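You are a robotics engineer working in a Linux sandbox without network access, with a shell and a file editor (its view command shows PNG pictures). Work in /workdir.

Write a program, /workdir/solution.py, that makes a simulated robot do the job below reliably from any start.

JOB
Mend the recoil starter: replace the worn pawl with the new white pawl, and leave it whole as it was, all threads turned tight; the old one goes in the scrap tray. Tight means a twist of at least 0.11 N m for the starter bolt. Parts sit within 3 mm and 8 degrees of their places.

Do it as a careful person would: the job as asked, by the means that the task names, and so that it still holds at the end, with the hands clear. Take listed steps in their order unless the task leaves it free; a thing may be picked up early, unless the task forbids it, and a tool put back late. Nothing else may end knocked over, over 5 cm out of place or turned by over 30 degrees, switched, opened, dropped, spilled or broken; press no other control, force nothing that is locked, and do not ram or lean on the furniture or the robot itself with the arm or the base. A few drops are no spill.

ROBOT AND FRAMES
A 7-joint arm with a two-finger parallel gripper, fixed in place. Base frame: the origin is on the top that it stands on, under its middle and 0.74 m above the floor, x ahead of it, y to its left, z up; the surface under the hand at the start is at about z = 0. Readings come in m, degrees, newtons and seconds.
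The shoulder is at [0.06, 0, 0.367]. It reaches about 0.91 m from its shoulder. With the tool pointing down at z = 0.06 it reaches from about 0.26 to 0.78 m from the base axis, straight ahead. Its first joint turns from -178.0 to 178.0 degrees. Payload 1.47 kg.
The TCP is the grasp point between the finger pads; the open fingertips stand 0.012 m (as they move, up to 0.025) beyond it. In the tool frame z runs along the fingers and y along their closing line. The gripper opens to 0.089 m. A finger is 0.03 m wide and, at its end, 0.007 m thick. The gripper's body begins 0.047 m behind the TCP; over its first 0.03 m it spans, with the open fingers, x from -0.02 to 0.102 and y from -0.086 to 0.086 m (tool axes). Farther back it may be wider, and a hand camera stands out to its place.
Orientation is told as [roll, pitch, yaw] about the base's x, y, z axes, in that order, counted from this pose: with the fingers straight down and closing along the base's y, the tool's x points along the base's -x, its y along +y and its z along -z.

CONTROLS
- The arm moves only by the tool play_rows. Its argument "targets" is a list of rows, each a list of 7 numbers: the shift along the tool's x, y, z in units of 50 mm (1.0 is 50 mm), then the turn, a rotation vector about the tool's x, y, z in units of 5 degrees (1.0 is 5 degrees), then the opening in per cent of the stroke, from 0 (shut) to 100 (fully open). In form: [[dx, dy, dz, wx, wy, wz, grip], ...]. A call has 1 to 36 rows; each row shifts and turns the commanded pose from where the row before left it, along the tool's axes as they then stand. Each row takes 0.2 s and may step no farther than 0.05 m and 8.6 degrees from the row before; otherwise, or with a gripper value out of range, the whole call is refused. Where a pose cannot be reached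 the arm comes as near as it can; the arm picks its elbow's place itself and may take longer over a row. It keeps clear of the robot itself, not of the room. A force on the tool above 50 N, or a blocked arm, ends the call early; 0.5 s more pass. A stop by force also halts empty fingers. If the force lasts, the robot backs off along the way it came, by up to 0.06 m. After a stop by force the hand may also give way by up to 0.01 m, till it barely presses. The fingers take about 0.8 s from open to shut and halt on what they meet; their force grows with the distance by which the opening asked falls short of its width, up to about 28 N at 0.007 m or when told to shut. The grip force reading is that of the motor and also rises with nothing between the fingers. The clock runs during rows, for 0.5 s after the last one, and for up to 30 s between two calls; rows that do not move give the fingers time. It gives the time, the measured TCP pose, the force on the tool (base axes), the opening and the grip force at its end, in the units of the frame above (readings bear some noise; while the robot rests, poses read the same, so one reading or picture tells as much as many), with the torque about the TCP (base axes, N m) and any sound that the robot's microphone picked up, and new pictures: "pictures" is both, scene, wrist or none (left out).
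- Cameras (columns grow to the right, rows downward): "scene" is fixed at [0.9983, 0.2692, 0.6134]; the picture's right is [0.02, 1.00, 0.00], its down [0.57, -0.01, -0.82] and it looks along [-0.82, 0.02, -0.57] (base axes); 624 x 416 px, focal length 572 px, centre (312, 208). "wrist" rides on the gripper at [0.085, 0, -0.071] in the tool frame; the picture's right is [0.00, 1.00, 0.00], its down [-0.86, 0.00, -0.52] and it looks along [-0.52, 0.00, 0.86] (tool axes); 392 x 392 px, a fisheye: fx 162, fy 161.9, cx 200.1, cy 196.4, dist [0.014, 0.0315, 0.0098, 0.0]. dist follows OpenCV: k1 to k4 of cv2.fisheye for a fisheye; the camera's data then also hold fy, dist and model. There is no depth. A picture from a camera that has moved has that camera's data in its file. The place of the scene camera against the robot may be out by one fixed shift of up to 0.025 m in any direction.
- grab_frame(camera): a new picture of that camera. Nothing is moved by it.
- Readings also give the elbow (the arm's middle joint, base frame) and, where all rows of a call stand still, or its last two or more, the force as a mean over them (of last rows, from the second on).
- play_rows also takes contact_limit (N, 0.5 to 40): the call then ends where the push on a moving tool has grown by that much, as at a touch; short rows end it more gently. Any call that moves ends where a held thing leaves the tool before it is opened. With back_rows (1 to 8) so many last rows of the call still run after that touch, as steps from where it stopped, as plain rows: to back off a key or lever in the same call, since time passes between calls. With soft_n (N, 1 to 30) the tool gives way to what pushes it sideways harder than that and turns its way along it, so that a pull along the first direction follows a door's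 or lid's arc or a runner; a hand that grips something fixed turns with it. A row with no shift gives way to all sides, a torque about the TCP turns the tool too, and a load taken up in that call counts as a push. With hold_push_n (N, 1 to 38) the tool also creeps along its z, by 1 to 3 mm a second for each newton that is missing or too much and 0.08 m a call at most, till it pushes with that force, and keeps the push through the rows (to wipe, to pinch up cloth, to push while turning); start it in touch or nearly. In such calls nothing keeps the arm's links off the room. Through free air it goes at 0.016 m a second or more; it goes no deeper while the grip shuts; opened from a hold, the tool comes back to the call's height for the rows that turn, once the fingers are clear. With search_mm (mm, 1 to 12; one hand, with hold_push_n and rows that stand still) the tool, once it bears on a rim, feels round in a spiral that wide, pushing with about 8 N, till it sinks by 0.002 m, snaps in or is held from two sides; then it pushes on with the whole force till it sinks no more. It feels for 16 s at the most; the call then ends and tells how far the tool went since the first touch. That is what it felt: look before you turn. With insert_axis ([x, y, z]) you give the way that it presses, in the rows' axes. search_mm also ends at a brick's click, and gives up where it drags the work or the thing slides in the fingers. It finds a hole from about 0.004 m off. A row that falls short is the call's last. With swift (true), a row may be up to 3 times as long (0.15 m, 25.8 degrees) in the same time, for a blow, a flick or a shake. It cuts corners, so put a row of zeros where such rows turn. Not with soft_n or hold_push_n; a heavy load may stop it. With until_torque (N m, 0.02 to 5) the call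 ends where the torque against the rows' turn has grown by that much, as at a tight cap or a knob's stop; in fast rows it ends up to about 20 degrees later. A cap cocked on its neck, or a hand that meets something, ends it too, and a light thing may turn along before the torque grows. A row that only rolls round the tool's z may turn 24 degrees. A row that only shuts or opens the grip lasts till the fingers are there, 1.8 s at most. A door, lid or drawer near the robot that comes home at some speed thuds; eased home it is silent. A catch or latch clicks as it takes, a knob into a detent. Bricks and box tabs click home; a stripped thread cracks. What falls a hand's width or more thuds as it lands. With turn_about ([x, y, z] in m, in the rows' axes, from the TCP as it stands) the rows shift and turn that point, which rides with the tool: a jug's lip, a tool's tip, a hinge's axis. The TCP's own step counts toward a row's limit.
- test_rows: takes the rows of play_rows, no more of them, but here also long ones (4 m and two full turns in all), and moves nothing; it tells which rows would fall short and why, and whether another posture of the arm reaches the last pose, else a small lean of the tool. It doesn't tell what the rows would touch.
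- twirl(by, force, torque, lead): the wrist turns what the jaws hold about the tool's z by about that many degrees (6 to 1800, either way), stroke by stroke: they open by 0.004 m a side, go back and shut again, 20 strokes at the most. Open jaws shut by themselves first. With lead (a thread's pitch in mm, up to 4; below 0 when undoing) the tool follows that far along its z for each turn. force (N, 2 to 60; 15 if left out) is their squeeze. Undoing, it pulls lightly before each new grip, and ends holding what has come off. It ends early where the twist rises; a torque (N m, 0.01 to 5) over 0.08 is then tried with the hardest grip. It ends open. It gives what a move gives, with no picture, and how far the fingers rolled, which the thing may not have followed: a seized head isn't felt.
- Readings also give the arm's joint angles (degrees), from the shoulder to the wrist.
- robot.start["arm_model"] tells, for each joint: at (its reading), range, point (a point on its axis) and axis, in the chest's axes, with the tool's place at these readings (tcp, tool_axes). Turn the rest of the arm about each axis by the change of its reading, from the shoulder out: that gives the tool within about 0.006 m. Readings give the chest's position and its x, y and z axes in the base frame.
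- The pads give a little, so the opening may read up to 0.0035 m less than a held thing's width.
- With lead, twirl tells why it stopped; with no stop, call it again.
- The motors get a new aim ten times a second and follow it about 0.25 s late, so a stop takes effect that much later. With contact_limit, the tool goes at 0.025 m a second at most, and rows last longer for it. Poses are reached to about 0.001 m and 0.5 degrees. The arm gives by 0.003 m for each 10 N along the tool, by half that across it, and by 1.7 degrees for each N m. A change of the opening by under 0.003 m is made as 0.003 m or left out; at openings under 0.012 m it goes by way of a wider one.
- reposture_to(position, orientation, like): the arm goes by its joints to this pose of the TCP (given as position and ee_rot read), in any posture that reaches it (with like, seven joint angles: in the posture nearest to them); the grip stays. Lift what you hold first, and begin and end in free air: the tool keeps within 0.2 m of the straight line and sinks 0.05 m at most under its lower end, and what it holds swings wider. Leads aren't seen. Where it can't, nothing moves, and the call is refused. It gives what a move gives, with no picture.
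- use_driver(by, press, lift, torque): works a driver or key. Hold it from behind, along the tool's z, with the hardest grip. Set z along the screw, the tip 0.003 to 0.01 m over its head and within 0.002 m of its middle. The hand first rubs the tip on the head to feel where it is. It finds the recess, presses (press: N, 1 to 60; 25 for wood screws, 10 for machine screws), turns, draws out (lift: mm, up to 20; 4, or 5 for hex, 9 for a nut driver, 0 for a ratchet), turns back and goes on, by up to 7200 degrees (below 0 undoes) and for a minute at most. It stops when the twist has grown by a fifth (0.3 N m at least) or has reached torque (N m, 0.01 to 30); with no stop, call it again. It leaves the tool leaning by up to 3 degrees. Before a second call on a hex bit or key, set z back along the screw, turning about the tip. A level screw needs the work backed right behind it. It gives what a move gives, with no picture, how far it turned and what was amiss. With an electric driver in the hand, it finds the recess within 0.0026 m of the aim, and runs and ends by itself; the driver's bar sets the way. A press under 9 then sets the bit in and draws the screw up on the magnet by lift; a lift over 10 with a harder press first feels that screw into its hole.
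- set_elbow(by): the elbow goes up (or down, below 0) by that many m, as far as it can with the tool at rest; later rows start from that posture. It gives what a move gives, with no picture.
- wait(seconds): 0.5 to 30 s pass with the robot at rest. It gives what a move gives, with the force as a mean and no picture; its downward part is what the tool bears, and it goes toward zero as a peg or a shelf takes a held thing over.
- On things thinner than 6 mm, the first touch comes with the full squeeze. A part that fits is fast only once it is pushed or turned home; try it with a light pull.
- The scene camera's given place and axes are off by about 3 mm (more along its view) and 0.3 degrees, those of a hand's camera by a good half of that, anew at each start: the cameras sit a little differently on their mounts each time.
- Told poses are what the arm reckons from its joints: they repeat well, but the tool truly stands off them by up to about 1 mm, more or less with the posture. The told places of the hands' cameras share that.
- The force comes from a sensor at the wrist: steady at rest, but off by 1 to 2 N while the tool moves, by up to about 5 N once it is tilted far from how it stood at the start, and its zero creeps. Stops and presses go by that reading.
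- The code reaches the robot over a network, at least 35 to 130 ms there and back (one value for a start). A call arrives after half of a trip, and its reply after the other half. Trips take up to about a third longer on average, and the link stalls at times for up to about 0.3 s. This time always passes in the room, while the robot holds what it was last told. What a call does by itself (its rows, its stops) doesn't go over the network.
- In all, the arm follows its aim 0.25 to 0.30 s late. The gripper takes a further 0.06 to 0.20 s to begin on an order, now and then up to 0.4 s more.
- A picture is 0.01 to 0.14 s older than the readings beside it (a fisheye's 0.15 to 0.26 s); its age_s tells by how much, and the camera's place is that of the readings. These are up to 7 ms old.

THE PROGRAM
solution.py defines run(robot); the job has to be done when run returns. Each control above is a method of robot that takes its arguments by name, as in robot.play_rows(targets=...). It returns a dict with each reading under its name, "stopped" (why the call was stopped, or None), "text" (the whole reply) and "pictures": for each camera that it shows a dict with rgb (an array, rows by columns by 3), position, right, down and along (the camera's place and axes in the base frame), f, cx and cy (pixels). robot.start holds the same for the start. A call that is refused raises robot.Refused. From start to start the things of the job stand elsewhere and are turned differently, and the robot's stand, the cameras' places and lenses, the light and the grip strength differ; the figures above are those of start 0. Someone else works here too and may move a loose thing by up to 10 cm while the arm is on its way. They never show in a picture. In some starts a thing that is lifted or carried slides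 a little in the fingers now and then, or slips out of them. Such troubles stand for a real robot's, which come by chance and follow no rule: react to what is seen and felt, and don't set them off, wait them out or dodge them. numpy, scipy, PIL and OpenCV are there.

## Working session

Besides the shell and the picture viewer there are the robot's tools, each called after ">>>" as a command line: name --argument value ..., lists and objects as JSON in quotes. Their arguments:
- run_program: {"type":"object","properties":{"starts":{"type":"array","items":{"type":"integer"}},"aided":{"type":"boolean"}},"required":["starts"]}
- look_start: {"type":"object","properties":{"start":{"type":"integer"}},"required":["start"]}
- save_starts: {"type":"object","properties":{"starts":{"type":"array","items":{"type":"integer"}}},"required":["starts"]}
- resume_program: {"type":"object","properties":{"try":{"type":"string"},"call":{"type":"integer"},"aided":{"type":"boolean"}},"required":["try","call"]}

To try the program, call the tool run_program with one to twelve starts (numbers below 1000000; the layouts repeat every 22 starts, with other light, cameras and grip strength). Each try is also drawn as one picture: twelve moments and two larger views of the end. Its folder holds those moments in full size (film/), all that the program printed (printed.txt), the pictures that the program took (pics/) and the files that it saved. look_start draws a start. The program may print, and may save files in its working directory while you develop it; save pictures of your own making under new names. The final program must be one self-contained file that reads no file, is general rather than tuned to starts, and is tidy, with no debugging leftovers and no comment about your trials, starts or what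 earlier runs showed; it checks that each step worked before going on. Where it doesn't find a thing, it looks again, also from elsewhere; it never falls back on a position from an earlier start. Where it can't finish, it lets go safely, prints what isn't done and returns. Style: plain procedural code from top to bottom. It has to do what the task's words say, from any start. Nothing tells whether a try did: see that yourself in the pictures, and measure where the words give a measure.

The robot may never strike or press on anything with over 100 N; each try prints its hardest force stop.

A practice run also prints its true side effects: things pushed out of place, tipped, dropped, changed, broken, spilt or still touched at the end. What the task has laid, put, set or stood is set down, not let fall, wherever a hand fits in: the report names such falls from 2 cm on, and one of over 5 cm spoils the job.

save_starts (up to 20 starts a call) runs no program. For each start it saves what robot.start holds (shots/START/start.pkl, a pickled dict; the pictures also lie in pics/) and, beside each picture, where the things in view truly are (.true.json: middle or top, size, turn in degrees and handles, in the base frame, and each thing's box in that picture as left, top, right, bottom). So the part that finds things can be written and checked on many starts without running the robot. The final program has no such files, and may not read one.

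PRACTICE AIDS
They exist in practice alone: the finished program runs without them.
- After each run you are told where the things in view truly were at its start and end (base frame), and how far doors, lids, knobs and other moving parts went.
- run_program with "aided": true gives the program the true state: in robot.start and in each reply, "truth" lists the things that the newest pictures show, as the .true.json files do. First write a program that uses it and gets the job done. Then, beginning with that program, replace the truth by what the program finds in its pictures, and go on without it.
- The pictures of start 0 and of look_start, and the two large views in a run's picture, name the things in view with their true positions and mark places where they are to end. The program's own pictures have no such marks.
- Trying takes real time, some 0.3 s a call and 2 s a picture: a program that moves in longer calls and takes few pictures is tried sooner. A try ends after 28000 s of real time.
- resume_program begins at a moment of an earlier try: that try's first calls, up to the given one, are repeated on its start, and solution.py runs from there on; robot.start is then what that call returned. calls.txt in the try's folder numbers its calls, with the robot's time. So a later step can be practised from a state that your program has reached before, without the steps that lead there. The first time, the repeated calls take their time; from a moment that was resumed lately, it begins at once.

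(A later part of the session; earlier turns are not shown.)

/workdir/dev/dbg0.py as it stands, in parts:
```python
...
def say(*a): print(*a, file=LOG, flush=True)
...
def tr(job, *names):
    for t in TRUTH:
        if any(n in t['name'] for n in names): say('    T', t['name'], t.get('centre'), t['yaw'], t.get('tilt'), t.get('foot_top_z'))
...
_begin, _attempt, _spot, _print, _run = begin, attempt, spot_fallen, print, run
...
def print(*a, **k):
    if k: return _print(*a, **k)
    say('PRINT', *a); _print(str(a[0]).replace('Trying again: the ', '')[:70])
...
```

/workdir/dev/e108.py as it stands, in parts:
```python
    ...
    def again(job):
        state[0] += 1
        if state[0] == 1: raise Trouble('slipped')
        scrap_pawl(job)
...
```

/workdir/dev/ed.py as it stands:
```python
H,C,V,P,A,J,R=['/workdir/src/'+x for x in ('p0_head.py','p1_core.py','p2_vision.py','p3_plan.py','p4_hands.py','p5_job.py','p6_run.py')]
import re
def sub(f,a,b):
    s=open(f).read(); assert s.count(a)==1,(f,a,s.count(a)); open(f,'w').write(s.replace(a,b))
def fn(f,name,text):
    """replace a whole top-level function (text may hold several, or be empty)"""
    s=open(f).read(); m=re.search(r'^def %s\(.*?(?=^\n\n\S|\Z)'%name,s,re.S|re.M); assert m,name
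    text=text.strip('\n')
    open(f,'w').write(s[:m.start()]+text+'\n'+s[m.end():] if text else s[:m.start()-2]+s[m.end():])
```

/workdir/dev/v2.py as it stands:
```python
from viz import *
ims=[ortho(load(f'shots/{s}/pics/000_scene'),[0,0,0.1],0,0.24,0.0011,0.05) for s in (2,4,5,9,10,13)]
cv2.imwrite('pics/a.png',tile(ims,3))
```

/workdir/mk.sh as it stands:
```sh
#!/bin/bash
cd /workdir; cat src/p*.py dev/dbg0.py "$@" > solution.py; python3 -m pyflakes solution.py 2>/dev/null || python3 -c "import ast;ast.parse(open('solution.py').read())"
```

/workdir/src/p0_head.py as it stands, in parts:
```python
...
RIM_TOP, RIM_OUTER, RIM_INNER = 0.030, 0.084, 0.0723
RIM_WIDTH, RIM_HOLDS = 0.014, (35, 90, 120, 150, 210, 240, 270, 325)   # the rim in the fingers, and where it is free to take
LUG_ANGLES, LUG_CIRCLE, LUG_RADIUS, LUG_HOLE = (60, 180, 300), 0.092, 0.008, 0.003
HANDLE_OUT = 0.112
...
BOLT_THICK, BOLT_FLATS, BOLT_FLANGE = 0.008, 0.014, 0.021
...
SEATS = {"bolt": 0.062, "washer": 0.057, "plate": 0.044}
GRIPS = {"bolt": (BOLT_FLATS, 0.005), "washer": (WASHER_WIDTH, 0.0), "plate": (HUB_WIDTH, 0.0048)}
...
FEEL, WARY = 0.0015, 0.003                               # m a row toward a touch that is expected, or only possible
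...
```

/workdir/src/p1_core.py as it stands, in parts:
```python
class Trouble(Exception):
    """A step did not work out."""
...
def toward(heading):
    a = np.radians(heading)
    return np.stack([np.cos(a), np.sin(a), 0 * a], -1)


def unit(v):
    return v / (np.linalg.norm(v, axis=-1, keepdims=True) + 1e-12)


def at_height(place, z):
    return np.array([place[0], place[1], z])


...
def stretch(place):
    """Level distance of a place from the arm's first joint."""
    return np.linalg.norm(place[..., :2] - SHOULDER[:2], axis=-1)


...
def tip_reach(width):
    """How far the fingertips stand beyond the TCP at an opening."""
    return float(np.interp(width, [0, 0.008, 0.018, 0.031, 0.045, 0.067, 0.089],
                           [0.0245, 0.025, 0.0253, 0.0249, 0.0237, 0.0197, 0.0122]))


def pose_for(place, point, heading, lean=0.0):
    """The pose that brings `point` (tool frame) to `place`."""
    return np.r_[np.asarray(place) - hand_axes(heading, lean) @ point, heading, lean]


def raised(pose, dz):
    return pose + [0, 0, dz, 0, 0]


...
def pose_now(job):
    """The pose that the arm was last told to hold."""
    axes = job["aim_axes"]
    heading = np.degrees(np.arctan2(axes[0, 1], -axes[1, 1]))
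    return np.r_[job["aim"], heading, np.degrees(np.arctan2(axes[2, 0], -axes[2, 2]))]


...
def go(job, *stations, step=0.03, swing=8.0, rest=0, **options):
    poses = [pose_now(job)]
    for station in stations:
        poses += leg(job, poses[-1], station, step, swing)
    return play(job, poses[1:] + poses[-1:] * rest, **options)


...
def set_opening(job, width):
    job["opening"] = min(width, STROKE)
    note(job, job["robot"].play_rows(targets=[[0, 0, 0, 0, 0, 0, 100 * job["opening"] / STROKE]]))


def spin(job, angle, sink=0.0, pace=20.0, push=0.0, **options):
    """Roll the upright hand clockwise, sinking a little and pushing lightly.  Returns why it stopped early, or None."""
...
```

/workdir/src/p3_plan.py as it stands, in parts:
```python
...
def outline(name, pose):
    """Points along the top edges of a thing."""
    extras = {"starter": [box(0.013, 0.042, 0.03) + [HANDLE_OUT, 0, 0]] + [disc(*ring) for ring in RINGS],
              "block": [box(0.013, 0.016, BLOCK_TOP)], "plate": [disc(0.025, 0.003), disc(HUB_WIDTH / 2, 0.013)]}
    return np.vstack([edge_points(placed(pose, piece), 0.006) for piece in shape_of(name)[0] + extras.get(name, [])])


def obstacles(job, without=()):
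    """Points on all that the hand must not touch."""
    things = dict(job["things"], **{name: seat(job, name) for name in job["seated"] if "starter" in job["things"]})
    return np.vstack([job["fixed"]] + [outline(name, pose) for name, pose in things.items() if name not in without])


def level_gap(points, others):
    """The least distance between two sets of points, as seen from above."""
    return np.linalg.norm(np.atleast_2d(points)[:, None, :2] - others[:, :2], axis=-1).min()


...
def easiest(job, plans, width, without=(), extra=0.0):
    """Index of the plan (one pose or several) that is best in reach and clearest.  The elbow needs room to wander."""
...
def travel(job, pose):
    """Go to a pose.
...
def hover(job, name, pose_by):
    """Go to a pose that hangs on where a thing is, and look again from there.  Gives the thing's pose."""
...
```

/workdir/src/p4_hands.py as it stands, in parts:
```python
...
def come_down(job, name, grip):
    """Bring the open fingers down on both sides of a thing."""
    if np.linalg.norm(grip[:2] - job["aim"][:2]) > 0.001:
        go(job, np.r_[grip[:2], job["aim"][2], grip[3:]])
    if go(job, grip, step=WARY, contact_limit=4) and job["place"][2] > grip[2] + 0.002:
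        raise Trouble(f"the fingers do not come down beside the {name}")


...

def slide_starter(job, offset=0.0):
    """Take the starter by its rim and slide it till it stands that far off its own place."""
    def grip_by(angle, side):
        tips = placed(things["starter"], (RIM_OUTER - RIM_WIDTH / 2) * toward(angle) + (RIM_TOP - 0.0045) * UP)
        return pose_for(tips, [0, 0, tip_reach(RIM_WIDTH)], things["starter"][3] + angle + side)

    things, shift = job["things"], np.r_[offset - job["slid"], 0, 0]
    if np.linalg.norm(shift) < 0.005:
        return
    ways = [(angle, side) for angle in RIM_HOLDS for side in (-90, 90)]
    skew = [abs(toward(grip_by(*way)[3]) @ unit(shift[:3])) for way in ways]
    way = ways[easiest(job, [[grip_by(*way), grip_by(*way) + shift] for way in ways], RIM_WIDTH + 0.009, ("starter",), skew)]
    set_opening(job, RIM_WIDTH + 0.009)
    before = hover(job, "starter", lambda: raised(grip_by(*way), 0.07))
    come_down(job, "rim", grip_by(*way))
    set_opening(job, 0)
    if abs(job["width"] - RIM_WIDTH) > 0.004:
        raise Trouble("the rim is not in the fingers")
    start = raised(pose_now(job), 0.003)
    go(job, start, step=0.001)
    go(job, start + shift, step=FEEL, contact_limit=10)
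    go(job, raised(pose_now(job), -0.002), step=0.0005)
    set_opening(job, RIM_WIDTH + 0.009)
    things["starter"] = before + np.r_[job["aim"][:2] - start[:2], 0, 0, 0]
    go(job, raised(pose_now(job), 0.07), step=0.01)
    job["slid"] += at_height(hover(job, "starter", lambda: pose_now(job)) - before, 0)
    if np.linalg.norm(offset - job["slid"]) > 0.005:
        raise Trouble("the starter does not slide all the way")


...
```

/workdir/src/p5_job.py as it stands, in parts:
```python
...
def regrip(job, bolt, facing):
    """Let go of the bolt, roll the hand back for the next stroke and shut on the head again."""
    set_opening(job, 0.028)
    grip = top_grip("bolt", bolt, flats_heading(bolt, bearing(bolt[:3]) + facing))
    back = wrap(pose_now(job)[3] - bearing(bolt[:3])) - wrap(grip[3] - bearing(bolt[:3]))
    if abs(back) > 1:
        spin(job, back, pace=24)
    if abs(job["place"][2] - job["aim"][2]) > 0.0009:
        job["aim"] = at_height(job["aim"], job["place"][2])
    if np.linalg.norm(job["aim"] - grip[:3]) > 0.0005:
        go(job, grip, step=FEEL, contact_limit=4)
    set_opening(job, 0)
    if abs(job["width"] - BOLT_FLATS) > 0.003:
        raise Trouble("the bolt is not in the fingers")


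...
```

```bash
cd /workdir && python3 - <<'E'
exec(open('/workdir/dev/ed.py').read())
fn(A,'slide_starter','''def slide_starter(job, offset=0.0):
    """Push the starter at its post, with the inside of a finger, till it stands that far off its own place."""
    def astride(heading):
        return pose_for(at_height(things["starter"], SEATS["plate"] + 0.008), [0, 0, tip_reach(width)], heading)

    things, shift = job["things"], np.r_[offset - job["slid"], 0, 0]
    if np.linalg.norm(shift) < 0.005:
        return
    width = max([BOLT_FLATS] + [GRIPS[name][0] for name in GRIPS if name in job["seated"]]) + 0.012
    slack, headings = 0.006 * unit(shift), np.degrees(np.arctan2(shift[1], shift[0])) + np.array([-90, 90])
    plans = [[astride(heading), astride(heading) + shift + slack] for heading in headings]
    heading = headings[easiest(job, plans, width, {"starter", *job["seated"]})]
    set_opening(job, width)
    before = hover(job, "starter", lambda: raised(astride(heading), 0.05))
    come_down(job, "post", astride(heading))
    go(job, astride(heading) + shift + slack, step=FEEL, contact_limit=8)
    after = pose_now(job) - slack
    things["starter"] = np.r_[after[:2], before[2:]]
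    go(job, after, after, raised(after, 0.05), step=WARY)
    job["slid"] += at_height(hover(job, "starter", lambda: pose_now(job)) - before, 0)
    if np.linalg.norm(offset - job["slid"]) > 0.005:
        raise Trouble("the starter does not slide all the way")
''')
sub(H,'''RIM_WIDTH, RIM_HOLDS = 0.014, (35, 90, 120, 150, 210, 240, 270, 325)   # the rim in the fingers, and where it is free to take
''','')
E
cat > dev/e26.py <<'E'


# whole job, the starter slid before several steps
_att = attempt
def attempt(job, part, step, *a):
    if step in (tell_worn, scrap_pawl, put_back, insert_bolt) and job['robot'].rng.random() < .7:
        home = job['things']['starter'] - np.r_[job['slid'], 0, 0]
        ok = [o for o in .04 * toward(np.arange(0., 360, 15)) if stretch(home[:3] + o) > .21
              and level_gap(obstacles(job, {'starter', *job['seated']}), outline('starter', home) + o) > .025 - .021 * (stretch(home) < .24)]
        if ok:
            o = ok[job['robot'].rng.integers(len(ok))]
            _attempt(job, None, slide_starter, o); say('SLID', o, job['slid']); tr(job, 'recoil')
    return _att(job, part, step, *a)
E
./mk.sh dev/e26.py; ./ck | tail -1
```

```text
smoke ok
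```

>>> run_program --starts '[2705,2707,2715,2720]' --aided true

```text
start 2705: the program ran to its end; ended at 828 s after 382 calls; force stops 0; side effects: none; picture: runs/095_start2705/film.png
truly, at the start (base frame, m): recoil starter middle [0.228, -0.152, 0.031], turned -48.0 degrees; white pawl middle [0.259, -0.308, 0.011], turned 146.0 degrees; guide plate middle [0.223, -0.146, 0.051], turned -48.0 degrees; brake washer middle [0.223, -0.146, 0.059], turned -48.0 degrees; starter bolt middle [0.223, -0.146, 0.057], turned -48.0 degrees; worn pawl middle [0.251, -0.159, 0.032], turned -48.0 degrees; scrap top [0.456, -0.31, 0.004], turned -48.0 degrees; starter leaflet middle [0.424, 0.034, 0.133], turned -60.0 degrees; scrap tray middle [0.456, -0.31, 0.015], turned -48.0 degrees
truly, at the end (base frame, m): recoil starter middle [0.227, -0.15, 0.031], turned -45.0 degrees; white pawl middle [0.251, -0.157, 0.032], turned -44.0 degrees; guide plate middle [0.222, -0.144, 0.051], turned -46.0 degrees; brake washer middle [0.222, -0.145, 0.059], turned -45.0 degrees; starter bolt middle [0.222, -0.145, 0.057], turned 36.0 degrees; worn pawl middle [0.458, -0.31, 0.011], turned -128.0 degrees; scrap top [0.456, -0.31, 0.004], turned -48.0 degrees; starter leaflet middle [0.424, 0.034, 0.133], turned -60.0 degrees; pawl block middle [0.332, -0.382, 0.008], turned -48.0 degrees; scrap tray middle [0.456, -0.31, 0.015], turned -48.0 degrees
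plate slipped from the fingers
The bolt is tightened to 0.17 N m.
The starter is mended.

start 2707: the program ran to its end; ended at 834 s after 398 calls; force stops 0; side effects: none; picture: runs/095_start2707/film.png
truly, at the start (base frame, m): recoil starter middle [0.483, 0.21, 0.031], turned 112.0 degrees; white pawl middle [0.283, 0.196, 0.011], turned 94.0 degrees; guide plate middle [0.486, 0.203, 0.051], turned 112.0 degrees; brake washer middle [0.486, 0.203, 0.059], turned 112.0 degrees; starter bolt middle [0.486, 0.203, 0.057], turned 112.0 degrees; scrap top [0.211, 0.287, 0.004], turned -28.0 degrees; starter leaflet middle [0.471, -0.056, 0.133], turned 175.0 degrees; length of timber middle [0.765, -0.053, 0.019], turned -96.0 degrees; scrap tray middle [0.211, 0.287, 0.015], turned -28.0 degrees
truly, at the end (base frame, m): recoil starter middle [0.479, 0.212, 0.031], turned 113.0 degrees; guide plate middle [0.482, 0.205, 0.051], turned 124.0 degrees; brake washer middle [0.482, 0.205, 0.059], turned 101.0 degrees; starter bolt middle [0.482, 0.204, 0.057], turned -139.0 degrees; worn pawl middle [0.215, 0.291, 0.01], turned -51.0 degrees; scrap top [0.211, 0.287, 0.004], turned -28.0 degrees; starter leaflet middle [0.471, -0.056, 0.133], turned 175.0 degrees; scrap tray middle [0.211, 0.287, 0.015], turned -28.0 degrees; length of timber middle [0.765, -0.053, 0.019], turned -96.0 degrees
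The bolt is tightened to 0.18 N m.
The starter is mended.

start 2715: the program ran to its end; ended at 844 s after 396 calls; force stops 3, the hardest at 61 N; side effects: none; picture: runs/095_start2715/film.png
truly, at the start (base frame, m): recoil starter middle [0.028, -0.239, 0.031], turned -97.0 degrees; white pawl middle [0.021, -0.201, 0.032], turned 83.0 degrees; white pawl middle [0.099, -0.68, 0.011], turned 111.0 degrees; guide plate middle [0.029, -0.231, 0.051], turned -97.0 degrees; brake washer middle [0.029, -0.231, 0.059], turned -97.0 degrees; starter bolt middle [0.029, -0.231, 0.057], turned -97.0 degrees; scrap top [0.1, -0.51, 0.004], turned 1.0 degrees; scrap tray middle [0.1, -0.51, 0.015], turned 1.0 degrees; pawl block middle [0.016, -0.615, 0.008], turned -91.0 degrees; starter leaflet middle [0.333, -0.37, 0.133], turned -97.0 degrees
truly, at the end (base frame, m): recoil starter middle [0.028, -0.241, 0.031], turned -115.0 degrees; white pawl middle [0.033, -0.203, 0.032], turned 68.0 degrees; guide plate middle [0.032, -0.234, 0.051], turned -114.0 degrees; brake washer middle [0.032, -0.234, 0.059], turned -122.0 degrees; starter bolt middle [0.032, -0.234, 0.057], turned 18.0 degrees; worn pawl middle [0.084, -0.511, 0.01], turned 87.0 degrees; scrap top [0.1, -0.51, 0.004], turned 1.0 degrees; starter leaflet middle [0.333, -0.37, 0.133], turned -97.0 degrees; scrap tray middle [0.1, -0.51, 0.015], turned 1.0 degrees; pawl block middle [0.016, -0.615, 0.008], turned -91.0 degrees
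Trying again: a place is out of reach
The bolt is tightened to 0.22 N m.
The starter is mended.

start 2720: the program ran to its end; ended at 716 s after 342 calls; force stops 0; side effects: none; picture: runs/095_start2720/film.png
truly, at the start (base frame, m): recoil starter middle [0.313, 0.152, 0.031], turned 84.0 degrees; white pawl middle [0.473, 0.03, 0.011], turned -176.0 degrees; guide plate middle [0.312, 0.144, 0.051], turned 84.0 degrees; brake washer middle [0.312, 0.144, 0.059], turned 84.0 degrees; starter bolt middle [0.312, 0.144, 0.057], turned 84.0 degrees; scrap top [0.625, 0.277, 0.004], turned 8.0 degrees; starter leaflet middle [0.317, 0.483, 0.133], turned 10.0 degrees
truly, at the end (base frame, m): recoil starter middle [0.313, 0.152, 0.031], turned 81.0 degrees; guide plate middle [0.312, 0.143, 0.051], turned 81.0 degrees; brake washer middle [0.312, 0.144, 0.059], turned 82.0 degrees; starter bolt middle [0.311, 0.144, 0.057], turned 169.0 degrees; worn pawl middle [0.623, 0.277, 0.011], turned 118.0 degrees; scrap top [0.625, 0.277, 0.004], turned 8.0 degrees; starter leaflet middle [0.317, 0.483, 0.133], turned 10.0 degrees; pawl block middle [0.616, 0.133, 0.008], turned 9.0 degrees; scrap tray middle [0.625, 0.277, 0.015], turned 8.0 degrees
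The bolt is tightened to 0.21 N m.
The starter is mended.
```

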